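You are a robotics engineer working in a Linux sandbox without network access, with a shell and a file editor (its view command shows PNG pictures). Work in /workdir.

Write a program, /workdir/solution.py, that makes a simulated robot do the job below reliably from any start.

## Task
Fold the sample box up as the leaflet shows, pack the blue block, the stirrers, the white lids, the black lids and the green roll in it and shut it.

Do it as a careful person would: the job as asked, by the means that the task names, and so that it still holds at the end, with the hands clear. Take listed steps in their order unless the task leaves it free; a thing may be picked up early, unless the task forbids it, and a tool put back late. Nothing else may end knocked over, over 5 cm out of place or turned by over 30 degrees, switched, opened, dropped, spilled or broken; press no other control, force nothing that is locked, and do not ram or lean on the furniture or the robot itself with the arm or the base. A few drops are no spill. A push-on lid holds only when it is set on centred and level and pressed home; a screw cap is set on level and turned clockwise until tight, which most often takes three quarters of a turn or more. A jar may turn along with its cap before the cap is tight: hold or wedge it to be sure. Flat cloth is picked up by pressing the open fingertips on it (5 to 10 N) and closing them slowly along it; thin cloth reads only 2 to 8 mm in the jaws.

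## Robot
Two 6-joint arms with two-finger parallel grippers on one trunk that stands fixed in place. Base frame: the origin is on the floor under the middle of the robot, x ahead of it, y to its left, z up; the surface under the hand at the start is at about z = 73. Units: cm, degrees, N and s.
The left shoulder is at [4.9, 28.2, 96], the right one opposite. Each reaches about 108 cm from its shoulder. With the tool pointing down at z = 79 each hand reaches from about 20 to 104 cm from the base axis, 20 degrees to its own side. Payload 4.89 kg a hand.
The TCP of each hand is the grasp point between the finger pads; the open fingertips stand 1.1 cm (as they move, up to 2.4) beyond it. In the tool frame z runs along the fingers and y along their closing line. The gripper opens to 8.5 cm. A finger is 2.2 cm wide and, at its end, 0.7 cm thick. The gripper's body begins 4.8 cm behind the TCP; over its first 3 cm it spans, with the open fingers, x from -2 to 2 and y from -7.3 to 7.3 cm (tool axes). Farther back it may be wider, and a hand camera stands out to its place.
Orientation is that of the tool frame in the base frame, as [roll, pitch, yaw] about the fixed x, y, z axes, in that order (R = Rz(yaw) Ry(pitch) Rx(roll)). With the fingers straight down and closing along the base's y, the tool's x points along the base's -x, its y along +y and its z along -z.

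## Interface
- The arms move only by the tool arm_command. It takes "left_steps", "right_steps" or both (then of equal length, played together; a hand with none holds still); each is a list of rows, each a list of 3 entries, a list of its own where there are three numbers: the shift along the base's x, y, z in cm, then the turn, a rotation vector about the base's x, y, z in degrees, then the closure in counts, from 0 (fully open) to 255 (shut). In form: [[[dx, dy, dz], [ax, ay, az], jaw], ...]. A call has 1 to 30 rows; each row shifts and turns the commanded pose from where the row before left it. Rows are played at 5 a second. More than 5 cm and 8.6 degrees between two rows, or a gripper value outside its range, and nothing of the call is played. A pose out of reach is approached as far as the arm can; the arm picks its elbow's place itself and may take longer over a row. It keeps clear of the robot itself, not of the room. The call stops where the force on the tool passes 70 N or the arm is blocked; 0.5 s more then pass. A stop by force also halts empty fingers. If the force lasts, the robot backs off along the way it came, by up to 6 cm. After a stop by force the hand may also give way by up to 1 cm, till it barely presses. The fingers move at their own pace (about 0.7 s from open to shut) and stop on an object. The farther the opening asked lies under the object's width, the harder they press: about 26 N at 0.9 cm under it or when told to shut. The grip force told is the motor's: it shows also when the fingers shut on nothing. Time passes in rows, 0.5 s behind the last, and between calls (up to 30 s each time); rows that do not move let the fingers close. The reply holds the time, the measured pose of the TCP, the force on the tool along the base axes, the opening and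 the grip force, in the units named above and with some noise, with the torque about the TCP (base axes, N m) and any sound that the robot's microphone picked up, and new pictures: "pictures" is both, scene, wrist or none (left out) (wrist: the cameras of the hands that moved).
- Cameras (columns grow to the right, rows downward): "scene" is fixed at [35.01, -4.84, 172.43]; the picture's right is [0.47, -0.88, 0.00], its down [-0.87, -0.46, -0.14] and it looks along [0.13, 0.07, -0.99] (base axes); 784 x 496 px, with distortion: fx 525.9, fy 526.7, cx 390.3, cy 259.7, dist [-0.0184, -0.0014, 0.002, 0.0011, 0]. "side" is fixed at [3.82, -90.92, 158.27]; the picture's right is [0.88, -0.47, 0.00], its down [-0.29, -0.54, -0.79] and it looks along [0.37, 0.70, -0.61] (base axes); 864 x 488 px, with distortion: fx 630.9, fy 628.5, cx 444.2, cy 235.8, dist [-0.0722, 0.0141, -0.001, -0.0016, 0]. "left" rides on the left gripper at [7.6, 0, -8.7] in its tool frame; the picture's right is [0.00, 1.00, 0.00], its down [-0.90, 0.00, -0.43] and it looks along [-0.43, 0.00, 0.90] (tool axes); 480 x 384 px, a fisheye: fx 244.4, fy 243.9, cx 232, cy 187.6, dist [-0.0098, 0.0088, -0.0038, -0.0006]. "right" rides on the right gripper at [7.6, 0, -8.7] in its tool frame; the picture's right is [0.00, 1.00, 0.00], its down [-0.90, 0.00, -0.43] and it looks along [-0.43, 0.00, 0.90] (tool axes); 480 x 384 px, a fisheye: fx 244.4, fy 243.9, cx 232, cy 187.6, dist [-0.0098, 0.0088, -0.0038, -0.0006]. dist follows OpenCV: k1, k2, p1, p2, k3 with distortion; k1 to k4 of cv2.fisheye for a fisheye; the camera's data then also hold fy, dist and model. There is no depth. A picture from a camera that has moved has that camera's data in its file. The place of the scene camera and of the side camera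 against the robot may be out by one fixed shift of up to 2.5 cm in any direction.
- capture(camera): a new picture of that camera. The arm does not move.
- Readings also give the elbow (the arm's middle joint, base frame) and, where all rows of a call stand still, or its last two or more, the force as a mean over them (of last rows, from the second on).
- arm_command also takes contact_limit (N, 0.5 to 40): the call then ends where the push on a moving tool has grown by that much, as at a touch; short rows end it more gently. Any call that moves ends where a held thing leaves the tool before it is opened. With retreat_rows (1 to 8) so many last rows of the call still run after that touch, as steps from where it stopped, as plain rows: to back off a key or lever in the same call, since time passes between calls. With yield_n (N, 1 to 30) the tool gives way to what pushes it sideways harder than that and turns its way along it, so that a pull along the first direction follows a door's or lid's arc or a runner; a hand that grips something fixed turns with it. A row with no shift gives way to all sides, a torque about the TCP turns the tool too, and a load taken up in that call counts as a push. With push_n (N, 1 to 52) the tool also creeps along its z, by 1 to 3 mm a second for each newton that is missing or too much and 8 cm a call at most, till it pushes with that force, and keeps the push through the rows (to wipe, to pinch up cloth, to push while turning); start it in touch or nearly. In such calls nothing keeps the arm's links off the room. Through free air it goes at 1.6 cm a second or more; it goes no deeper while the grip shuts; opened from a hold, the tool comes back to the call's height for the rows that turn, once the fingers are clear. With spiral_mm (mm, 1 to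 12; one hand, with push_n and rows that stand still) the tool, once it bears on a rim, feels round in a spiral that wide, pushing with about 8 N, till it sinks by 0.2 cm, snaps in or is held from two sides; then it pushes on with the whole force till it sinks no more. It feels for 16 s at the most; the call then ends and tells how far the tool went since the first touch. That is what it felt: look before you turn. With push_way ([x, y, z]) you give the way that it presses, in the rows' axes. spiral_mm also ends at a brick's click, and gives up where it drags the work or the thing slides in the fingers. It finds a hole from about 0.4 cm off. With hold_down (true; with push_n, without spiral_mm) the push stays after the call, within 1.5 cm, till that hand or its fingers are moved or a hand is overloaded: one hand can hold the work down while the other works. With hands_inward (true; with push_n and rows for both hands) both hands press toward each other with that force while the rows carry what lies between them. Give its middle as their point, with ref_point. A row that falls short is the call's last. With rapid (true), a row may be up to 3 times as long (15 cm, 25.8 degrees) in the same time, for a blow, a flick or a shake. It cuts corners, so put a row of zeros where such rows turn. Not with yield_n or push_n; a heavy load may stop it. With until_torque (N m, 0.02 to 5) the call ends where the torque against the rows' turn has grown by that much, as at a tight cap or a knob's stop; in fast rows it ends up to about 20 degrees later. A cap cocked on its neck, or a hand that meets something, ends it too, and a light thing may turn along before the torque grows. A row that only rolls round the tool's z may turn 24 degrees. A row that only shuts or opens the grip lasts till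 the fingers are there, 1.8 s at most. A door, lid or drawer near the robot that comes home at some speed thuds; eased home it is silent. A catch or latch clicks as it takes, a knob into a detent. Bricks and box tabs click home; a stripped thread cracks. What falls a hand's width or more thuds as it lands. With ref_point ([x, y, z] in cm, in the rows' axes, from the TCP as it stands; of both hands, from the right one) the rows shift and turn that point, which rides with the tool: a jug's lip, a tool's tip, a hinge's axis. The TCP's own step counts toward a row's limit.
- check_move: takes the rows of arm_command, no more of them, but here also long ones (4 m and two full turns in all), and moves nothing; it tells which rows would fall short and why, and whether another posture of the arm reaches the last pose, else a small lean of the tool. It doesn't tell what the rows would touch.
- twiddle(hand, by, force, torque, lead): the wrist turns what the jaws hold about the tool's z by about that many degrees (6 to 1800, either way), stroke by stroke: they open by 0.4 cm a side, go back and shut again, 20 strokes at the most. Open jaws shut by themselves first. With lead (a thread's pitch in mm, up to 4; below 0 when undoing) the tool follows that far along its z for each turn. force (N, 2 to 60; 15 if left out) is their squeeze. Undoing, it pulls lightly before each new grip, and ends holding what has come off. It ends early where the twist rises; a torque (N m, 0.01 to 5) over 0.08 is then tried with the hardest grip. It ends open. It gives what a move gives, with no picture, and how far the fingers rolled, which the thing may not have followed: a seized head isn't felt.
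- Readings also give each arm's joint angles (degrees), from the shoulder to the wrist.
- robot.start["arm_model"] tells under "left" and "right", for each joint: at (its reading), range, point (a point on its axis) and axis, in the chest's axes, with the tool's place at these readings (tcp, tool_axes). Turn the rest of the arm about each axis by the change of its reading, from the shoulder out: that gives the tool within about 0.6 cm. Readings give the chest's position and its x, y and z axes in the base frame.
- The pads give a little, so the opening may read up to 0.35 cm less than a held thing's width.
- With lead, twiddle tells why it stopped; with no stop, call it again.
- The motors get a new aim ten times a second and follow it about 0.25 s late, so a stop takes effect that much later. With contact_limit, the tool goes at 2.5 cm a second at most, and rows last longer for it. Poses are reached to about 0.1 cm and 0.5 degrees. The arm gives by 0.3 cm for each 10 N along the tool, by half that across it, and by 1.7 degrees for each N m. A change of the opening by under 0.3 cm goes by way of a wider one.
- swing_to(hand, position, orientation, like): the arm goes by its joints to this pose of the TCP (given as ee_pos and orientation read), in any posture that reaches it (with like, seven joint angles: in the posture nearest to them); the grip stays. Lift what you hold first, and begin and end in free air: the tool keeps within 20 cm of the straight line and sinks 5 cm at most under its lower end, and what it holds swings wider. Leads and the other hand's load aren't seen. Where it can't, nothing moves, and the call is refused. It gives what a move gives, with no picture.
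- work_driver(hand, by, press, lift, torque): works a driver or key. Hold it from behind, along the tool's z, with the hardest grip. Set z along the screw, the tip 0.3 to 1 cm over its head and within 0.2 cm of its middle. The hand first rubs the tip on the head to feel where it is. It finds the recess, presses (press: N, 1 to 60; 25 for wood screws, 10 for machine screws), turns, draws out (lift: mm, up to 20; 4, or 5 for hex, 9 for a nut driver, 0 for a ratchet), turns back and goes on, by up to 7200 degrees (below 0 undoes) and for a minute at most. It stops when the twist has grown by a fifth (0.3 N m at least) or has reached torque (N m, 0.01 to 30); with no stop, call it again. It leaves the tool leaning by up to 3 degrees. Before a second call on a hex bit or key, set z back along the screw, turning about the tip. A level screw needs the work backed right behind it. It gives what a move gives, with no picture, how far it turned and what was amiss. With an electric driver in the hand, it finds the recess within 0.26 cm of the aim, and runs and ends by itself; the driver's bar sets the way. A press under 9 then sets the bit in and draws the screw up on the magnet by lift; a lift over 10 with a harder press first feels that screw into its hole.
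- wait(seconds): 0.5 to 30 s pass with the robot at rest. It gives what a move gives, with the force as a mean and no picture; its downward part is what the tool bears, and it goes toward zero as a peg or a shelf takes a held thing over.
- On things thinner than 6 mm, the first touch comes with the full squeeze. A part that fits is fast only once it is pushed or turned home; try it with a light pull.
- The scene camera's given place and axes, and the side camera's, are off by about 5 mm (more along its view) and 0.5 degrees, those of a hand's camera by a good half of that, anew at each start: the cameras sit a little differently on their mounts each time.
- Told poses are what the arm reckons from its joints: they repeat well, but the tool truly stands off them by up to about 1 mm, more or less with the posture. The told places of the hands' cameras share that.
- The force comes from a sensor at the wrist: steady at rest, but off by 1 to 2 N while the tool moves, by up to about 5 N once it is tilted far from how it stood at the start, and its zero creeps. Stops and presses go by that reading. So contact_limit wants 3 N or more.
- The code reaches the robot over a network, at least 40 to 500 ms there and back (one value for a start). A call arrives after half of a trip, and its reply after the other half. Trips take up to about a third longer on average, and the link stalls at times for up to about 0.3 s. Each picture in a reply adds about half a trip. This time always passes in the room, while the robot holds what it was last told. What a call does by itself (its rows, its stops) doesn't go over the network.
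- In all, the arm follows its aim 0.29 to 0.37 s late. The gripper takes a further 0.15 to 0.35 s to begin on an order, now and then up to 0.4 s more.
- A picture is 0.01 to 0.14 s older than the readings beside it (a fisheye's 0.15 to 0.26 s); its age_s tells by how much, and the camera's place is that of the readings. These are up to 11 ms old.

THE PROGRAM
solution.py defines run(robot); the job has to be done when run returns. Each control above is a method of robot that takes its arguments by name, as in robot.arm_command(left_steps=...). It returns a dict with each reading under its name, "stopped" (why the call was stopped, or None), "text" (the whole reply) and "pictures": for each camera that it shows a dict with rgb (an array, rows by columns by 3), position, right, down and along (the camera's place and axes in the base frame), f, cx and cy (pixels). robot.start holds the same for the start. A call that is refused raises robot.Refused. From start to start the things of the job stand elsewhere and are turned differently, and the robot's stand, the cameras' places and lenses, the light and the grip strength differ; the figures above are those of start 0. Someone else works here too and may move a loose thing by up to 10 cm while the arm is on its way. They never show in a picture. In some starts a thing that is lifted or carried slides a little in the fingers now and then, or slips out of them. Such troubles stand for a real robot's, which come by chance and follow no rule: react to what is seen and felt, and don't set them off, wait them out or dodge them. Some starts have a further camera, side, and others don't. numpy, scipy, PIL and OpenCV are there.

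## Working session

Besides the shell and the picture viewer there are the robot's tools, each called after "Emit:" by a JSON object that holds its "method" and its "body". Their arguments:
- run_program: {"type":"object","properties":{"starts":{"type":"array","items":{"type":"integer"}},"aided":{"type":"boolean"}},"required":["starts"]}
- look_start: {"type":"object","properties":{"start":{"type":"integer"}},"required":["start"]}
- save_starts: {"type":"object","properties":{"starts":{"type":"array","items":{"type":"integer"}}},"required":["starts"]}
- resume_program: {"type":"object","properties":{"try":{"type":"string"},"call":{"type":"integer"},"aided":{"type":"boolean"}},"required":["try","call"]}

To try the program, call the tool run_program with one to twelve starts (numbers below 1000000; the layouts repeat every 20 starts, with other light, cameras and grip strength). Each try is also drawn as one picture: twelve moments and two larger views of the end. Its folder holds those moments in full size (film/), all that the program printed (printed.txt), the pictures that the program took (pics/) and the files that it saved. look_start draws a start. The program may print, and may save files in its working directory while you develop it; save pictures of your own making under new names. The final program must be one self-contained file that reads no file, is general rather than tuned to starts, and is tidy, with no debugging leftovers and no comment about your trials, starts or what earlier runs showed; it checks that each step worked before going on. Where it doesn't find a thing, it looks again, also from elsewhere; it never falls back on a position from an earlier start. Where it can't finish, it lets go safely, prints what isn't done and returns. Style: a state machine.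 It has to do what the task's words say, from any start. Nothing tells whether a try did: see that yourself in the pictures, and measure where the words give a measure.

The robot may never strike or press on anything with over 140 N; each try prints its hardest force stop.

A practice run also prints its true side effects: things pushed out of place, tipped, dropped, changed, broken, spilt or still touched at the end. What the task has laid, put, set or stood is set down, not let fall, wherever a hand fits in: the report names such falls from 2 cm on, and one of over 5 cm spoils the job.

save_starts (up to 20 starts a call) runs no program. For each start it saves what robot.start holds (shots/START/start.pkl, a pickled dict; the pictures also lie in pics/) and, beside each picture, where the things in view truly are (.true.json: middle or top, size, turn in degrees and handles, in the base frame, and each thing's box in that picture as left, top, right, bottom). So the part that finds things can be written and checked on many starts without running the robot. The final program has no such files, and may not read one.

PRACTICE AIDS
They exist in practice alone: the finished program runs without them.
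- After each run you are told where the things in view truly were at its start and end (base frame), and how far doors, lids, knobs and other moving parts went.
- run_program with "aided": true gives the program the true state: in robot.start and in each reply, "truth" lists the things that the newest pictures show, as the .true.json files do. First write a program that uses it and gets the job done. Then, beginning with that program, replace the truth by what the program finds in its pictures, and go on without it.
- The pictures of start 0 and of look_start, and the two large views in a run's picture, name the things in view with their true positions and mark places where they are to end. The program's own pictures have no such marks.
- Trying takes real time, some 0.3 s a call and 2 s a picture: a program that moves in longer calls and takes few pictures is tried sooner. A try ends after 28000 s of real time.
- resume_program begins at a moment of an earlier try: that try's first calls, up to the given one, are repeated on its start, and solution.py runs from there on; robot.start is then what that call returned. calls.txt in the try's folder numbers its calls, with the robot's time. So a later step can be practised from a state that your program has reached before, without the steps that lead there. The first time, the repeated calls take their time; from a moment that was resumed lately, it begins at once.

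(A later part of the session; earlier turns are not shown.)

```bash
cd /workdir && ls -la . dev && wc -l dev/p*.py && cat B L && cat dev/dbg.py
```

```text
.:
total 84
drwxr-xr-x  8 agent agent  4096 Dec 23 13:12 .
drwxr-xr-x 22 root  root   4096 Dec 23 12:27 ..
-rwxr-xr-x  1 agent agent   121 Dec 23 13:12 B
-rwxr-xr-x  1 agent agent   127 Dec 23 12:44 L
drwxr-xr-x  2 agent agent  4096 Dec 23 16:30 __pycache__
drwxr-xr-x  3 agent agent  4096 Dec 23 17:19 dev
drwxr-xr-x  2 agent agent  4096 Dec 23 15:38 pics
drwxr-xr-x 37 agent agent  4096 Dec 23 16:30 runs
drwxr-xr-x 22 agent agent  4096 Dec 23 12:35 shots
-rw-r--r--  1 agent agent 43957 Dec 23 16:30 solution.py
drwxr-xr-x  3 agent agent  4096 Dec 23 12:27 start0

dev:
total 3292
drwxr-xr-x 3 agent agent    4096 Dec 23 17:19 .
drwxr-xr-x 8 agent agent    4096 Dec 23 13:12 ..
-rw-r--r-- 1 agent agent 3180166 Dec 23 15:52 avg.pkl
-rw-r--r-- 1 agent agent    2164 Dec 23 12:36 base.py
-rw-r--r-- 1 agent agent    3549 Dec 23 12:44 base2.py
-rw-r--r-- 1 agent agent    1741 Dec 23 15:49 col.py
-rw-r--r-- 1 agent agent    2458 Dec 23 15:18 dbg.py
-rw-r--r-- 1 agent agent     787 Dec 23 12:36 e1.py
-rw-r--r-- 1 agent agent    1071 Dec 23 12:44 e2.py
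-rw-r--r-- 1 agent agent    1779 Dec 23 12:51 e3.py
-rw-r--r-- 1 agent agent    1126 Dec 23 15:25 e4.py
-rw-r--r-- 1 agent agent     641 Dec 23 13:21 e5.py
-rw-r--r-- 1 agent agent    1022 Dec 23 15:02 e6.py
-rw-r--r-- 1 agent agent     102 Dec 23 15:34 e7.py
-rw-r--r-- 1 agent agent    1181 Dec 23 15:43 e8.py
-rw-r--r-- 1 agent agent    2434 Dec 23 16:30 e9.py
-rw-r--r-- 1 agent agent     987 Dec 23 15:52 lib.py
drwxr-xr-x 2 agent agent    4096 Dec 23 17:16 old
-rw-r--r-- 1 agent agent   10293 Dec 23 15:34 old_fold.py
-rw-r--r-- 1 agent agent    1977 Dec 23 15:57 opt.py
-rw-r--r-- 1 agent agent    3235 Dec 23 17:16 p1_geom.py
-rw-r--r-- 1 agent agent    7414 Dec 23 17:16 p2_arms.py
-rw-r--r-- 1 agent agent    5644 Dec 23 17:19 p3_model.py
-rw-r--r-- 1 agent agent    5690 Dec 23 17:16 p4_view.py
-rw-r--r-- 1 agent agent    9705 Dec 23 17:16 p5_find.py
-rw-r--r-- 1 agent agent    8844 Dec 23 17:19 p6_rig.py
-rw-r--r-- 1 agent agent    9680 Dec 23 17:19 p7_fold.py
-rw-r--r-- 1 agent agent   10231 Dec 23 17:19 p8_pack.py
-rw-r--r-- 1 agent agent    8966 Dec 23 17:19 p9_job.py
-rw-r--r-- 1 agent agent    1235 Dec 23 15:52 t1.py
-rw-r--r-- 1 agent agent    1103 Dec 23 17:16 t2.py
-rw-r--r-- 1 agent agent    1001 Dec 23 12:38 util.py
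  123 dev/p1_geom.py
  143 dev/p2_arms.py
  111 dev/p3_model.py
  101 dev/p4_view.py
  179 dev/p5_find.py
  193 dev/p6_rig.py
  187 dev/p7_fold.py
  201 dev/p8_pack.py
  216 dev/p9_job.py
 1454 total
#!/bin/bash
cd /workdir; cat dev/p[0-9]_*.py dev/dbg.py dev/$1.py > solution.py; python3 -m py_compile solution.py; date
#!/bin/bash
d=$(ls -d /workdir/runs/* | tail -${1:-1} | head -1); date; echo $d; cat $d/printed.txt | tail -20; cat $d/log.txt


np.set_printoptions(suppress=True, precision=2)
def LOG(*a):
    with open('log.txt', 'a') as f: print(*a, file=f)
SHORT={'right side':'RS','left side':'LS','right front ear':'RFE','left front ear':'LFE','right back ear':'RBE','left back ear':'LBE','front wall':'FW','wall top':'WT','inner wall':'IW','back wall':'BW','lid':'LID','lid flap':'FLAP','right lid wing':'RW','left lid wing':'LW'}
DBG = {'n': 0, 'frame': Frame(0, 0, 73, 0), 'tag': '', 'box': None}
def truth_line(r):
    o = []; d = {}
    for t in r.get('truth', []):
        if t['name'] == 'sample box':
            o.insert(0, f"box{t['centre']} yaw{t['yaw']+90} tilt{t['tilt']}"); DBG['box'] = t
        elif 'now' in t and t['name'][11:] in SHORT: d[SHORT[t['name'][11:]]] = t['now']
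    return ' '.join(o + [f'{k}={d[k]:.0f}' for k in SHORT.values() if k in d and abs(d[k]) > 1.5])
class Spy:
    def __init__(s, robot): s.r = robot; s.start = robot.start; s.Refused = robot.Refused
    def __getattr__(s, name):
        def call(**kw):
            r = getattr(s.r, name)(**kw); DBG['n'] += 1; F = DBG['frame']
            o = f"[{DBG['n']}] {DBG['tag']}"; DBG['tag'] = ''
            if name == 'capture': o += f" SEE {kw['camera']} " + truth_line(r)
            elif name == 'check_move': o += ' check ' + r['text'][:200]
            else:
                o += f" t={r['t']}"
                for h in HANDS:
                    R = Rotation.from_euler('xyz', r[h+'_orientation'], degrees=True).as_matrix(); w = r[h+'_grip_width']
                    p = F.to_local(np.array(r[h+'_ee_pos']) + R[:, 2]*tip_reach(min(w, OPEN))); f = np.array(r[h+'_ft_force']) @ F.axes
                    if h+'_steps' in kw or name != 'arm_command': o += f" | {h[0].upper()} {p[0]:.2f},{p[1]:.2f},{p[2]:.2f} F{f[0]:.0f},{f[1]:.0f},{f[2]:.0f} w{w:.2f}"
                    elif abs(f[2]) > 3: o += f" | {h[0]} {f[2]:.0f}N"
                o += ' ' + ' '.join(l[:120] for l in r['text'].split('\n') if not l.startswith(('t:', 'left_', 'right_', 'chest', 'left joints', 'right joints')))
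                if r.get('pictures'): o += ' ' + truth_line(r)
            LOG(o)
            return r
        return call
def TAG(t): DBG['tag'] = t

def begin(robot, x, y, yaw, holder=None, cls=None):
    global SEE
    robot = Spy(robot)
    def SEE(c): return robot.capture(camera=c)
    box = Frame(x, y, 73, yaw); DBG['frame'] = box
    f = (cls or Folder)(robot, box); f.holder = holder
    return f
SKIP=False
```

```bash
cd /workdir && cat dev/p1_*.py dev/p2_*.py dev/p3_*.py
```

```text
"""Folds the sample box in the leaflet's order, packs the five items and shuts the lid.

The box's frame has its origin under the middle of the box's floor, u toward the lid, v to the left and z up.
Lengths are in cm, angles in degrees and forces in N.
"""
import itertools
import re
from collections import Counter, namedtuple
from enum import Enum, auto

import cv2
import numpy as np
from scipy.spatial.transform import Rotation

# The robot
TABLE_Z = 73.0
HANDS = ("left", "right")
DOWN = np.diag([-1.0, 1.0, -1.0])
OPEN = 8.5
PAD_HALF = 1.1
PAD_THICK = 0.75
GIVE = 0.034  # how far the arm gives for each N
WRIST_LENGTH = 24.2
WRIST_OFFSET = 12.7
WRIST_CLEAR = 28.8  # the wrist can't come nearer to its arm's column
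ROLL_LIMIT = 171.0
HIGH = 16.0  # the fingertips clear the box at this height

# The box's blank
CARD = 0.3
MID = CARD / 2
WALL = 4.72
SIDE_V = 9.64
END_U = 7.64
EAR_U = 7.32
LID_U = END_U + WALL
LID_V = 9.2
FLAP_U = 26.62
FLAP = 3.9
WING = 3.9
FRONT_U = -17.9


def sin(deg):
    return np.sin(np.radians(deg))


def cos(deg):
    return np.cos(np.radians(deg))


def turn(vector):
    return Rotation.from_rotvec(np.radians(vector)).as_matrix()


def rot_x(deg):
    return turn([deg, 0, 0])


def rot_y(deg):
    return turn([0, deg, 0])


def rot_z(deg):
    return turn([0, 0, deg])


def tip_reach(width):
    """How far the fingertips stand beyond the TCP at this opening."""
    return np.sqrt(5.75 ** 2 - (width / 2 - 0.57) ** 2) - 3.3


def jaw_counts(width):
    return int(np.clip(round(255 * (1 - width / OPEN)), 0, 255))


def facing(camera_heading, lean=0.0, lean_heading=None):
    """Fingers down, the camera toward a heading, the wrist leant toward a heading."""
    heading = camera_heading if lean_heading is None else lean_heading
    return turn(lean * np.array([-sin(heading), cos(heading), 0])) @ rot_z(camera_heading + 180) @ DOWN


def wrap(deg):
    return (deg + 180) % 360 - 180


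def attitude(axes):
    """The tool's axes as [lean about x, lean about y, camera heading]."""
    swing = np.cross([0, 0, -1.0], axes[:, 2])
    size = np.linalg.norm(swing)
    lean = swing / max(size, 1e-9) * np.degrees(np.arctan2(size, -axes[2, 2]))
    camera = turn(-lean) @ axes[:, 0]
    return np.array([lean[0], lean[1], np.degrees(np.arctan2(camera[1], camera[0]))])


def axes_of(angles):
    return turn([angles[0], angles[1], 0]) @ facing(angles[2])


class Way:
    """A waypoint: the place of a point of the fingertips, the tool's axes and the opening."""

    def __init__(self, point, axes, width, step=4.0, offset=(0, 0, 0), rest=0):
        self.axes = axes
        self.tcp = np.asarray(point, float) - np.asarray(offset, float) - axes[:, 2] * tip_reach(width)
        self.width, self.step, self.rest = width, step, rest


class Frame:
    """A level frame on the table."""

    def __init__(self, x, y, z, yaw):
        self.origin, self.yaw, self.axes = np.array([x, y, z], float), yaw, rot_z(yaw)

    def to_base(self, points):
        return self.origin + np.asarray(points, float) @ self.axes.T

    def to_local(self, points):
        return (np.asarray(points, float) - self.origin) @ self.axes


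class Failed(Exception):
    """A move or a look didn't go as it should."""


class Arms:
    """Turns waypoints into rows and keeps track of what the arms were last told."""

    def __init__(self, robot):
        self.robot = robot
        self.reading = robot.start
        self.aim = {hand: self.pose(hand) for hand in HANDS}
        self.width = {hand: self.opening(hand) for hand in HANDS}
        self.column = {hand: np.add(robot.start["chest position"], robot.start["arm_model"][hand]["point"][0])[:2]
                       for hand in HANDS}
        self.heard = ""

    def pose(self, hand):
        axes = Rotation.from_euler("xyz", self.reading[hand + "_orientation"], degrees=True).as_matrix()
        return np.array(self.reading[hand + "_ee_pos"], float), axes

    def opening(self, hand):
        return min(OPEN, self.reading[hand + "_grip_width"])

    def force(self, hand):
        return np.array(self.reading[hand + "_ft_force"], float)

    def tip(self, hand):
        tcp, axes = self.pose(hand)
        return tcp + axes[:, 2] * tip_reach(self.opening(hand))

    def send(self, rows, **options):
        self.reading = self.robot.arm_command(**{hand + "_steps": r for hand, r in rows.items()}, **options)
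        self.heard += self.reading["text"]
        if self.reading["stopped"]:
            self.aim = {hand: self.pose(hand) for hand in HANDS}
        return self.reading["stopped"]

    def wrist(self, hand, tcp, axes):
        """Where the wrist stands, seen from above, from its arm's column."""
        return (tcp - WRIST_LENGTH * axes[:, 2])[:2] - self.column[hand]

    def roll(self, hand, tcp, axes):
        """The last joint's angle in this pose; it can't pass through 180 degrees."""
        wrist = self.wrist(hand, tcp, axes)
        swing = np.degrees(np.arcsin(min(1.0, WRIST_OFFSET / np.linalg.norm(wrist))))
        pan = np.degrees(np.arctan2(wrist[1], wrist[0])) + (swing if hand == "left" else -swing)
        return wrap(attitude(axes)[2] - pan - 180)

    def eased(self, hand, tcp, axes):
        """The axes, leant away from the arm's column and turned off the last joint's stop where that is needed."""
        wrist = self.wrist(hand, tcp, axes)
        distance = np.linalg.norm(wrist)
        lean = np.degrees(max(0.0, WRIST_CLEAR - distance) / WRIST_LENGTH)
        axes = turn(lean * np.array([-wrist[1], wrist[0], 0]) / distance) @ axes
        roll = self.roll(hand, tcp, axes)
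        return rot_z(np.clip(roll, -ROLL_LIMIT, ROLL_LIMIT) - roll) @ axes

    def sample(self, frame, tracks):
        """One pose and opening for each row and hand; the hands' waypoints are reached together."""
        poses = {hand: [] for hand in tracks}
        now = {hand: self.aim[hand] for hand in tracks}
        for k in range(max(map(len, tracks.values()))):
            legs, count, rest = {}, 1, 0
            for hand, track in tracks.items():
                way = track[min(k, len(track) - 1)]
                tcp = frame.to_base(way.tcp)
                axes = self.eased(hand, tcp, frame.axes @ way.axes)
                shift, start = tcp - now[hand][0], attitude(now[hand][1])
                spin = attitude(axes) - start
                spin[2] = wrap(spin[2])
                if abs(spin[2]) > 30:
                    rolled = self.roll(hand, tcp, axes) - self.roll(hand, *now[hand])
                    spin[2] += 360 * round((rolled - spin[2]) / 360)
                count = max(count, np.linalg.norm(shift) / way.step, np.linalg.norm(spin) / 8.0)
                rest = max(rest, way.rest if k < len(track) else 0)
                legs[hand] = (now[hand][0], start, shift, spin, way.width)
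                now[hand] = (tcp, axes)
            count = int(np.ceil(count - 1e-6))
            for hand, (tcp, start, shift, spin, width) in legs.items():
                for part in np.minimum(np.arange(1, count + rest + 1) / count, 1.0):
                    poses[hand].append((tcp + part * shift, axes_of(start + part * spin), width))
        return poses

    def rows_along(self, poses):
        """Rows from the present aim through the poses, with the number of the pose each row heads for."""
        rows, index = {hand: [] for hand in poses}, []
        now = dict(self.aim)
        for k in range(len(next(iter(poses.values())))):
            legs = {}
            for hand, track in poses.items():
                tcp, axes, width = track[k]
                spin = Rotation.from_matrix(axes @ now[hand][1].T).as_rotvec(degrees=True)
                legs[hand] = (tcp - now[hand][0], spin, width)
                now[hand] = (tcp, axes)
            count = int(max(max(np.linalg.norm(s) / 4.9, np.linalg.norm(w) / 8.5) for s, w, _ in legs.values())) + 1
            for hand, (shift, spin, width) in legs.items():
                rows[hand] += [[(shift / count).tolist(), (spin / count).tolist(), jaw_counts(width)]] * count
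            index += [k] * count
        return rows, index

    def move(self, frame, tracks, carrying=False, **options):
        """Plays the waypoints; returns why the move was stopped, or None."""
        poses = self.sample(frame, tracks)
        while next(iter(poses.values())):
            rows, index = self.rows_along(poses)
            count = max(n for n in range(1, min(30, len(index)) + 1) if n == len(index) or index[n] != index[n - 1])
            stopped = self.send({hand: r[:count] for hand, r in rows.items()}, **options)
            done = index[count - 1]
            if stopped:
                row = re.search(r"row (\d+)", stopped)
                done = index[min(int(row.group(1)), count) - 1] if row else done
            for hand, track in poses.items():
                self.width[hand] = track[done][2]
                if not stopped:
                    short = f"{hand} hand out of reach" in self.reading["text"]
                    self.aim[hand] = self.pose(hand) if short else track[done][:2]
            if stopped and (carrying or "left the tool" not in stopped):
                return stopped
            poses = {hand: track[min(done + 1, len(track) - bool(stopped)):] for hand, track in poses.items()}
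        return None

    def reaches(self, frame, hand, ways):
        """Whether the arm can follow these waypoints."""
        poses = self.sample(frame, {hand: ways})[hand]
        rows, now = [], self.aim[hand]
        for tcp, axes, width in poses[::-(len(poses) // 12 + 1)][::-1]:
            spin = Rotation.from_matrix(axes @ now[1].T).as_rotvec(degrees=True)
            rows.append([(tcp - now[0]).tolist(), spin.tolist(), jaw_counts(width)])
            now = (tcp, axes)
        return "fall short" not in self.robot.check_move(**{hand + "_steps": rows})["text"]

    def settle(self, hand):
        """Takes the measured pose of a hand in free air as its aim, if the two have drifted apart."""
        if np.linalg.norm(self.pose(hand)[0] - self.aim[hand][0]) > 0.2:
            self.aim[hand] = self.pose(hand)

    def press(self, hand, newtons):
        """Presses straight down with one hand and leaves the push on."""
        rows = [[[0, 0, 0], [0, 0, 0], jaw_counts(self.width[hand])]] * 4
        self.send({hand: rows}, push_n=newtons, hold_down=True, push_way=[0, 0, -1])

    def unpress(self, hand):
        """After a kept push the aim lies below the tool by what the arm gives."""
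        tcp, axes = self.pose(hand)
        self.aim[hand] = (tcp - [0, 0, GIVE * max(0.0, self.force(hand)[2])], self.aim[hand][1])


def side_name(side):
    return "left" if side > 0 else "right"


def cut_pattern():
    """The blank's panels as name: (parent, a point of the crease, the way out from it, outline)."""
    def both(half):
        return half + [(u, -v) for u, v in reversed(half)]

    panels = {
        "floor": (None, (0, 0), (1, 0), both([(-END_U, SIDE_V), (END_U, SIDE_V)])),
        "front wall": ("floor", (-END_U, 0), (-1, 0), both([(-12.36, SIDE_V), (-END_U, SIDE_V)])),
        "wall top": ("front wall", (-12.36, 0), (-1, 0), both([(-13.05, LID_V), (-12.36, LID_V)])),
        "inner wall": ("wall top", (-13.05, 0), (-1, 0),
                       both([(-17.6, 3.4), (-17.9, 3.9), (-17.9, 6.7), (-17.6, 7.2), (-17.6, LID_V), (-13.05, LID_V)])),
        "back wall": ("floor", (END_U, 0), (1, 0), both([(END_U, SIDE_V), (LID_U, SIDE_V)])),
        "lid": ("back wall", (LID_U, 0), (1, 0), both([(LID_U, LID_V), (FLAP_U, LID_V)])),
        "flap": ("lid", (FLAP_U, 0), (1, 0), both([(FLAP_U, 8.8), (FLAP_U + FLAP, 7.6)])),
    }
    for side in (1, -1):
        name, top = side_name(side), SIDE_V + WALL
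        halves = {
            "side": ("floor", (0, SIDE_V), (0, 1), [(-EAR_U, SIDE_V), (EAR_U, SIDE_V), (EAR_U, top), (-EAR_U, top)]),
            "front ear": (name + " side", (-EAR_U, 0), (-1, 0),
                          [(-EAR_U, 10.0), (-EAR_U, 14.16), (-11.3, 14.16), (-13.36, 13.1), (-13.36, 10.0)]),
            "back ear": (name + " side", (EAR_U, 0), (1, 0),
                         [(EAR_U, 10.0), (EAR_U, 14.16), (10.8, 14.16), (12.76, 13.1), (12.76, 10.0)]),
            "wing": ("lid", (0, LID_V), (0, 1),
                     [(13.0, LID_V), (26.0, LID_V), (24.5, LID_V + WING), (17.2, LID_V + WING), (14.5, 11.55), (13.4, 10.3)]),
        }
        for part, (parent, crease, out, outline) in halves.items():
            mirror = np.array([1, side])
            panels[f"{name} {part}"] = (parent, crease * mirror, out * mirror, outline * mirror)
    return panels


def rim_of(outline):
    """Points along a flat panel's rim, and the way out of the panel at each."""
    corners = np.array([[u, v, MID] for u, v in outline])
    rim, out = [], []
    for a, b in zip(corners, np.roll(corners, -1, 0)):
        count = max(1, round(np.linalg.norm(b - a) / 0.6))
        rim += [a + (b - a) * k / count for k in range(count)]
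        normal = np.cross(b - a, [0, 0, 1]) / np.linalg.norm(b - a)
        out += [normal * np.sign(normal @ (a - corners.mean(0)))] * count
    return np.array(rim), np.array(out)


PANELS = cut_pattern()
RIMS = {name: rim_of(outline) for name, (_, _, _, outline) in PANELS.items()}
Panel = namedtuple("Panel", "rim out normal")


def folded(angles):
    """The panels in the box's frame, with the creases bent by these angles."""
    places, panels = {None: (np.eye(3), np.zeros(3))}, {}
    for name, (parent, crease, (out_u, out_v), _) in PANELS.items():
        bend, pivot = turn(angles.get(name, 0.0) * np.array([out_v, -out_u, 0])), np.array([*crease, MID])
        axes, shift = places[parent]
        axes, shift = places[name] = (axes @ bend, shift + axes @ (pivot - bend @ pivot))
        rim, out = RIMS[name]
        panels[name] = Panel(rim @ axes.T + shift, out @ axes.T, axes[:, 2])
    return panels


def firm(name, angles):
    """Whether a panel lies flat or stands locked, so that its place is known."""
    return name is None or angles.get(name, 0) in (0, 90) and firm(PANELS[name][0], angles)


class Item:
    """A thing to pack, round or oblong along its own x.

    Its marks are (colour, from, to) along or out from its middle, the outermost first; it is known by a match of `sure`.
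    Its slot is its place (u, v, turn) on the box's floor, which leaves room for the fingers.
    """

    def __init__(self, name, size, marks, sure, slot):
        self.name, self.sure, self.slot = name, sure, np.array(slot, float)
        self.length, self.width, self.height = size
        self.round = self.length == self.width
        self.marks = [(colour, self.patch(near, far)) for colour, near, far in marks]
        self.pose = None

    def patch(self, near, far):
        if self.round:
            flat = [(r * cos(a), r * sin(a)) for r in (near, far) for a in np.arange(0, 360, 30) + 40 * r]
        else:
            flat = [(sign * u, v * self.width)
                    for sign in (1, -1) for u in np.linspace(near, far, 4) for v in (-0.36, 0, 0.36)]
        return np.c_[flat, np.full(len(flat), self.height)]

    def outline(self, margin=0.0, z=0.0):
        """Points round the item and the way out at each."""
        if self.round:
            out = np.array([[cos(a), sin(a), 0] for a in range(0, 360, 10)])
            return out * (self.width / 2 + margin) + [0, 0, z], out
        half = np.array([self.length / 2, self.width / 2, 0])
        out = np.repeat([[1, 0, 0], [0, 1, 0], [-1, 0, 0], [0, -1, 0]], 9, 0)
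        along = np.tile(np.linspace(-0.9, 0.9, 9), 4)[:, None] * np.cross([0, 0, 1], out)
        return (out + along) * half + margin * out + [0, 0, z], out


def packing_list():
    return [Item("blue block", (6.5, 4.0, 1.6), [("blue", 0.5, 2.9)], 0.8, (3.3, -4.2, 179)),
            Item("stirrers", (9.0, 2.3, 1.7), [("sticks", 2.3, 4.1), ("yellow", 0.3, 1.2)], 0.6, (-2.4, 3.0, 124)),
            Item("white lids", (5.4, 5.4, 1.7), [("white", 2.15, 2.35), ("white", 0.7, 1.5)], 0.85, (-3.2, -3.5, 20)),
            Item("black lids", (5.4, 5.4, 1.7), [("black", 2.15, 2.35), ("black", 0.7, 1.5)], 0.85, (3.9, 1.5, 53)),
            Item("green roll", (4.5, 4.5, 1.7), [("green", 1.9, 2.05), ("white", 0.9, 1.2)], 0.8, (1.3, 6.3, 82))]
```

```bash
cd /workdir && cat dev/p4_*.py dev/p5_*.py
```

```text
def ramp(value, low, high):
    return np.clip((value - low) / (high - low), 0, 1)


def tones(rgb):
    """Warmth, greenness and lightness; the first two don't change with shade."""
    red, green, blue = np.moveaxis(np.log(rgb + 4), -1, 0)
    return np.stack([red - blue, green - (red + blue) / 2, (red + green + blue) / 3], -1)


def gripper_blocks(width):
    """Blocks that wrap the gripper, in its tool frame."""
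    tip, half = tip_reach(width), width / 2
    spans = [((-1.3, 1.3), (half - 0.2, half + 1.1), (tip - 4, tip + 0.2)),
             ((-1.6, 1.6), (half - 0.2, half + 3.3), (tip - 6, tip - 2.6)),
             ((-2.2, 2.2), (min(half, 1.0) - 1, 7.4), (-7.5, tip - 5.2))]
    return [np.array(list(itertools.product(*span))) * [1, sign, 1] for span in spans for sign in (1, -1)]


class View:
    """A hand camera's picture. The mount is the camera's own small shift and turn from its told place."""

    def __init__(self, name, picture, mount, grippers=()):
        self.name, self.picture, self.mount = name, picture, mount
        self.axes = np.array([picture["right"], picture["down"], picture["along"]], float).T
        self.position = np.array(picture["position"], float)
        self.rgb = cv2.GaussianBlur(picture["rgb"].astype(np.float32), (0, 0), 0.6)
        self.tones = tones(cv2.GaussianBlur(self.rgb, (0, 0), 0.7))
        self.clear = np.ones(self.rgb.shape[:2], np.float32)
        rows, columns = np.indices(self.clear.shape)
        self.clear[np.hypot(columns - picture["cx"], rows - picture["cy"]) > picture["f"]] = 0
        for tcp, axes, width in grippers:
            for block in gripper_blocks(width):
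                self.hide(tcp + block @ axes.T)

    def hide(self, corners):
        edges = np.concatenate([np.linspace(a, b, 4) for a, b in itertools.combinations(corners, 2)])
        edges = edges[(edges - self.position) @ self.axes[:, 2] > 0.5]
        if len(edges) > 2:
            cv2.fillConvexPoly(self.clear, cv2.convexHull(self.project(edges).round().astype(np.int32)), 0)

    def project(self, points, mount=None):
        mount, p = self.mount if mount is None else mount, self.picture
        x, y, z = np.moveaxis(((points - self.position) @ self.axes - mount[:3]) @ turn(mount[3:]), -1, 0)
        r = np.hypot(x, y) + 1e-9
        angle = np.minimum(np.arctan2(r, z), 1.5)
        scale = angle * np.polyval([*p["dist"][::-1], 1], angle ** 2) / r
        return np.stack([p["f"] * x * scale + p["cx"], p["fy"] * y * scale + p["cy"]], -1)

    @staticmethod
    def read(image, pixels):
        """The image at these pixels, and 0 outside it."""
        flat = pixels.reshape(-1, 2).astype(np.float32)
        padded = np.vstack([flat, np.zeros((1024 - len(flat) % 1024, 2), np.float32)]).reshape(-1, 1024, 2)
        values = cv2.remap(image, padded, None, cv2.INTER_LINEAR)
        return values.reshape(-1, *image.shape[2:])[:len(flat)].reshape(pixels.shape[:-1] + image.shape[2:])

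    def table_tone(self):
        """The table's warmth and greenness: it is the less green of the two warm things that fill the work area."""
        grid = np.array(list(itertools.product(range(24, 72), range(-24, 25), [TABLE_Z])))
        pixels = self.project(grid)
        seen = self.read(self.tones, pixels)[self.read(self.clear, pixels) > 0.99]
        seen = seen[(seen[:, 0] > np.percentile(seen[:, 0], 80) - 0.2) & (seen[:, 2] > 3.2)]
        low, high = np.percentile(seen[:, 1], [8, 92])
        return np.median(seen[seen[:, 1] <= max((low + high) / 2, low + 0.03)], 0)[:2]

    def classify(self, table_tone):
        """Maps, from 0 to 1, of how much each pixel looks like table, card and the items' colours."""
        warm, green = self.tones[..., 0] - table_tone[0], self.tones[..., 1] - table_tone[1]
        wood = ramp(abs(warm - 0.05), 0.3, 0.2) * ramp(abs(green), 0.05, 0.025)
        lit = (wood > 0.8) & (self.clear > 0) & (self.tones[..., 2] > 3.2)
        light = self.tones[..., 2] - (np.median(self.tones[..., 2][lit]) if lit.sum() > 500 else 4.4)
        grey = ramp(warm, -0.16, -0.26) * ramp(warm, -0.7, -0.55) * ramp(green, 0.1, 0.06)
        shade = tones(self.rgb)[..., 2]
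        stripes = cv2.GaussianBlur(abs(shade - cv2.GaussianBlur(shade, (0, 0), 2.5)), (0, 0), 2.0)
        cream = ramp(green, 0.015, 0.04) * ramp(warm, -0.42, -0.3) * ramp(light, -0.9, -0.5)
        maps = {
            "table": wood * ramp(light, -1.1, -0.8) * ramp(light, 0.65, 0.45),
            "card": ramp(green, 0.025, 0.055) * ramp(green, 0.24, 0.17) * ramp(warm, -0.27, -0.17) * ramp(light, -1.7, -1.3),
            "sticks": cv2.GaussianBlur(cream, (0, 0), 1.0) * ramp(stripes, 0.015, 0.035),
            "blue": ramp(warm, -0.48, -0.62) * ramp(green, 0.14, 0.08) * ramp(light, -1.3, -1.0),
            "white": grey * ramp(light, 0.25, 0.5),
            "black": np.maximum(grey * ramp(light, 0.6, 0.35), ramp(light, -0.8, -1.1)),
            "green": ramp(green, 0.07, 0.15) * ramp(warm, -0.1, -0.25),
            "yellow": ramp(green, 0.14, 0.22) * ramp(warm, 0.15, 0.35),
        }
        maps["ground"] = np.maximum(maps["table"], maps["card"])
        self.maps = {key: value.astype(np.float32) for key, value in maps.items()}
        return self

    def vote(self, colour, points):
        """1 where the points have that colour, -1 where they have another, 0 where they aren't seen."""
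        return self.read((2 * self.maps[colour] - 1) * self.clear, self.project(points))

    def mask_of(self, outlines):
        mask = np.zeros_like(self.clear)
        for outline in outlines:
            cv2.fillPoly(mask, [(16 * self.project(outline)).round().astype(np.int32)], 1, shift=4)
        return mask


MOUNT_SPREAD = np.array([0.25, 0.25, 0.4, 0.3, 0.3, 0.3])
LOOSE = np.array([2.0, 2.0, 5.0])
TIGHT = np.array([0.05, 0.05, 0.15])


def placed(points, poses):
    """Points of a thing on the table at each of the poses (x, y, yaw)."""
    poses = np.asarray(poses, float)[..., None, :]
    c, s = cos(poses[..., 2]), sin(poses[..., 2])
    u, v, z = np.asarray(points, float).T
    x, y = poses[..., 0] + c * u - s * v, poses[..., 1] + s * u + c * v
    return np.stack([x, y, np.broadcast_to(z + TABLE_Z, x.shape)], -1)


def pose_grid(middle, shift, step, spin, spin_step):
    shifts, spins = np.arange(-shift, shift + 1e-6, step), np.arange(-spin, spin + 1e-6, spin_step)
    return np.asarray(middle) + np.array(list(itertools.product(shifts, shifts, spins)))


def best_pose(score, around, shift, step, spin, spin_step):
    """Searches a grid of poses, then finer grids round the best of them."""
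    poses = pose_grid(around, shift, step, spin, spin_step)
    for keep in (8, 1):
        scores = np.concatenate([score(part) for part in np.array_split(poses, len(poses) // 2000 + 1)])
        step, spin_step = step / 3, spin_step / 3
        poses = np.vstack([pose_grid(pose, 2 * step, step, 2 * spin_step * bool(spin), spin_step)
                           for pose in poses[np.argsort(-scores)[:keep]]])
    scores = score(poses)
    return poses[scores.argmax()], scores.max()


def search_box(views, angles, around, shift, spin):
    """The pose at which card is seen on the box and none round it."""
    panels = folded(angles).values()
    on = np.vstack([panel.rim.mean(0) + part * (panel.rim[::every] - panel.rim.mean(0))
                    for panel in panels for part, every in ((0.8, 8), (0.4, 18))])
    ring = np.vstack([panel.rim + 1.5 * way for panel in panels
                      for way in (panel.out, panel.normal, -panel.normal)])[::5] * [1, 1, 0]
    rings = []
    for view in views:
        covered = cv2.dilate(view.mask_of(placed(panel.rim, around) for panel in panels), np.ones((5, 5)))
        rings.append(ring[view.read(covered, view.project(placed(ring, around))) == 0])

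    def score(poses):
        return sum(view.vote("card", placed(on, poses)).mean(-1) - view.vote("card", placed(off, poses)).mean(-1)
                   for view, off in zip(views, rings))

    return best_pose(score, around, shift, 3.0, spin, 10.0)[0]


def outline_points(view, panels, names, pose):
    """The points of the box's rim that the view should show against the table, and their ways out in the picture."""
    mask, points, normals = view.mask_of(placed(panel.rim, pose) for panel in panels.values()), [], []
    mask = cv2.morphologyEx(mask, cv2.MORPH_CLOSE, np.ones((7, 7)))
    camera = Frame(*pose[:2], TABLE_Z, pose[2]).to_local(view.position)
    for panel in map(panels.get, names):
        along = np.cross(panel.normal, panel.out)
        rim = (panel.rim + np.roll(panel.rim, -1, 0)) / 2
        rim += MID * panel.normal * np.sign((camera - rim[0]) @ panel.normal)
        pixels = view.project(placed(rim, pose))
        along = view.project(placed(rim + 0.1 * along, pose)) - pixels
        across = along[:, ::-1] * [1, -1] / (np.linalg.norm(along, axis=1, keepdims=True) + 1e-9)
        for normal in (across, -across):
            inner, near, far = (view.read(mask, pixels + k * normal) for k in (-4, 2, 6))
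            free = (inner > 0.5) & (near < 0.5) & (far < 0.5) & (np.linalg.norm(along, axis=1) > 0.15)
            free &= np.min([view.read(view.clear, pixels + k * normal) for k in (-6, 0, 6)], 0) > 0.99
            points.append(rim[free])
            normals.append(normal[free])
    return np.vstack(points), np.vstack(normals)


def find_edges(view, pixels, normals, reach, inside):
    """The pixels, within reach along the normals, at which a thing ends, and whether such an end was seen."""
    steps = np.arange(-reach - 5, reach + 5.1, 0.5)
    lines = pixels[:, None] + steps[:, None] * normals[:, None]
    lines = lines[:, :, None] + np.array([-1.5, 0, 1.5])[:, None] * (normals[:, ::-1] * [1, -1])[:, None, None]
    rgb, thing = view.read(view.rgb, lines).mean(2), view.read(inside, lines).mean(2)
    index = np.arange(10, len(steps) - 10)

    def mean(profile, offsets):
        return np.mean([profile[:, index + k] for k in offsets], 0)

    ends = ramp(mean(thing, range(-9, -2)) - mean(thing, range(3, 10)), 0.2, 0.7)
    step = np.linalg.norm(mean(rgb, (-1, -2, -3)) - mean(rgb, (1, 2, 3)), axis=-1) * ends
    best, rows = np.clip(step.argmax(1), 1, len(index) - 2), np.arange(len(pixels))
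    before, peak, after = (step[rows, best + k] for k in (-1, 0, 1))
    fine = np.clip((after - before) / (4 * peak - 2 * before - 2 * after + 1e-6), -0.5, 0.5)
    edges = pixels + (steps[index[best]] + 0.5 * fine)[:, None] * normals
    return edges, (peak > 5) & (peak >= np.maximum(before, after))


def settle_fit(misses, start, spread):
    """Least squares that pays little heed to large misses (pixels); the values keep near 0 by their spread."""
    values = np.array(start, float)
    for tolerance in (4.0, 2.0, 1.0, 1.0):
        miss = misses(values)
        slopes = np.array([(misses(values + 1e-3 * unit) - miss) / 1e-3 for unit in np.eye(len(values))]).T
        weights = 1 / (1 + (miss / tolerance) ** 2) ** 2
        normal = slopes.T @ (weights[:, None] * slopes) + np.diag(1 / spread ** 2)
        values -= np.linalg.solve(normal, slopes.T @ (weights * miss) + values / spread ** 2)
    return values


def fit_box(views, angles, pose, spread, calibrate=False):
    """Fits the box's outline to the views. Returns its pose and the share of the outline that was found."""
    panels, change = folded(angles), np.zeros(3)
    known = [name for name in panels if firm(name, angles)]
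    mounts = {view.name: view.mount for view in views} if calibrate else {}
    spread = np.concatenate([spread] + [MOUNT_SPREAD] * len(mounts))

    def misses(values):
        trial = dict(zip(mounts, values[3:].reshape(-1, 6)))
        return np.concatenate([((view.project(placed(points, pose + values[:3]), trial.get(view.name)) - edges)
                                * normals).sum(1) for view, points, normals, edges in marks])

    for reach in (10, 5, 3):
        marks, wanted = [], 0
        for view in views:
            points, normals = outline_points(view, panels, known, pose + change)
            edges, seen = find_edges(view, view.project(placed(points, pose + change)), normals, reach, view.maps["card"])
            marks.append((view, points[seen], normals[seen], edges[seen]))
            wanted += len(points)
        values = settle_fit(misses, np.concatenate([change, *mounts.values()]), spread)
        change = values[:3]
        for mount, value in zip(mounts.values(), values[3:].reshape(-1, 6)):
            mount[:] = value
    return pose + change, np.sum(abs(misses(values)) < 2.0) / max(wanted, 20)


def crease_range(views, angles, pose, name):
    """The least and the greatest angle of a crease at which the box covers the card that is seen."""
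    trials = np.arange(-40 if name.endswith("ear") else 0, 121, 2)
    scores = np.zeros(len(trials))
    votes = [(2 * view.maps["card"] - 1) * view.clear for view in views]
    for k, angle in enumerate(trials):
        rims = [placed(panel.rim, pose) for panel in folded({**angles, name: angle}).values()]
        scores[k] = sum((view.mask_of(rims) * vote).sum() for view, vote in zip(views, votes))
    likely = trials[scores >= scores.max() - 25 - 0.04 * np.ptp(scores)]
    return likely.min(), likely.max()


def search_item(view, item, around, shift, level):
    """The likeliest pose of an item that lies at this level, and how well it matches, up to 1."""
    ring = item.outline(0.9, level + item.height / 2)[0][::2]

    def score(poses):
        marks = [view.vote(colour, placed(points + [0, 0, level], poses)).mean(-1) for colour, points in item.marks]
        beside = placed(ring, poses)
        ends = np.minimum(1, 0.4 - view.vote(item.marks[0][0], beside).mean(-1))
        stands = np.minimum(1, 0.6 + view.vote("ground", beside).mean(-1))
        return (np.min([*marks, ends, stands], 0) + np.mean([*marks, ends, stands], 0)) / 2

    return best_pose(score, (*around[:2], 0), shift, 0.9, 0 if item.round else 90, 30.0)


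def fit_item(view, item, pose, level, level_spread=0.001):
    """Fits the item's outline, along its foot on the camera's side and along its top elsewhere. Returns pose and level."""
    pose, values, (points, out) = np.array(pose, float), np.zeros(4), item.outline(0.0, level)
    inside = np.max([1 - view.maps["ground"]] + [view.maps[colour] for colour, _ in item.marks], 0)
    far = ((view.position - placed(points, pose)) * (placed(points + out, pose) - placed(points, pose))).sum(1) < 0
    rim = points + np.outer(far, [0, 0, item.height])

    def pixels_of(points, values):
        return view.project(placed(points + [0, 0, values[3]], pose + values[:3]))

    def misses(values):
        return ((pixels_of(rim, values) - edges) * normals).sum(1)[seen]

    for reach in (7, 3):
        pixels = pixels_of(rim, values)
        along = pixels_of(rim + 0.1 * np.cross([0, 0, 1], out), values) - pixels
        normals = along[:, ::-1] * [1, -1] / np.linalg.norm(along, axis=1, keepdims=True)
        normals *= np.sign(((pixels_of(rim + 0.1 * out, values) - pixels) * normals).sum(1))[:, None]
        edges, seen = find_edges(view, pixels, normals, reach, inside)
        seen &= view.read(view.clear, pixels + 4 * normals) > 0.99
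        values = settle_fit(misses, values, np.array([0.2, 0.2, 0.01 if item.round else 5.0, level_spread]))
    return pose + values[:3], level + values[3]
```

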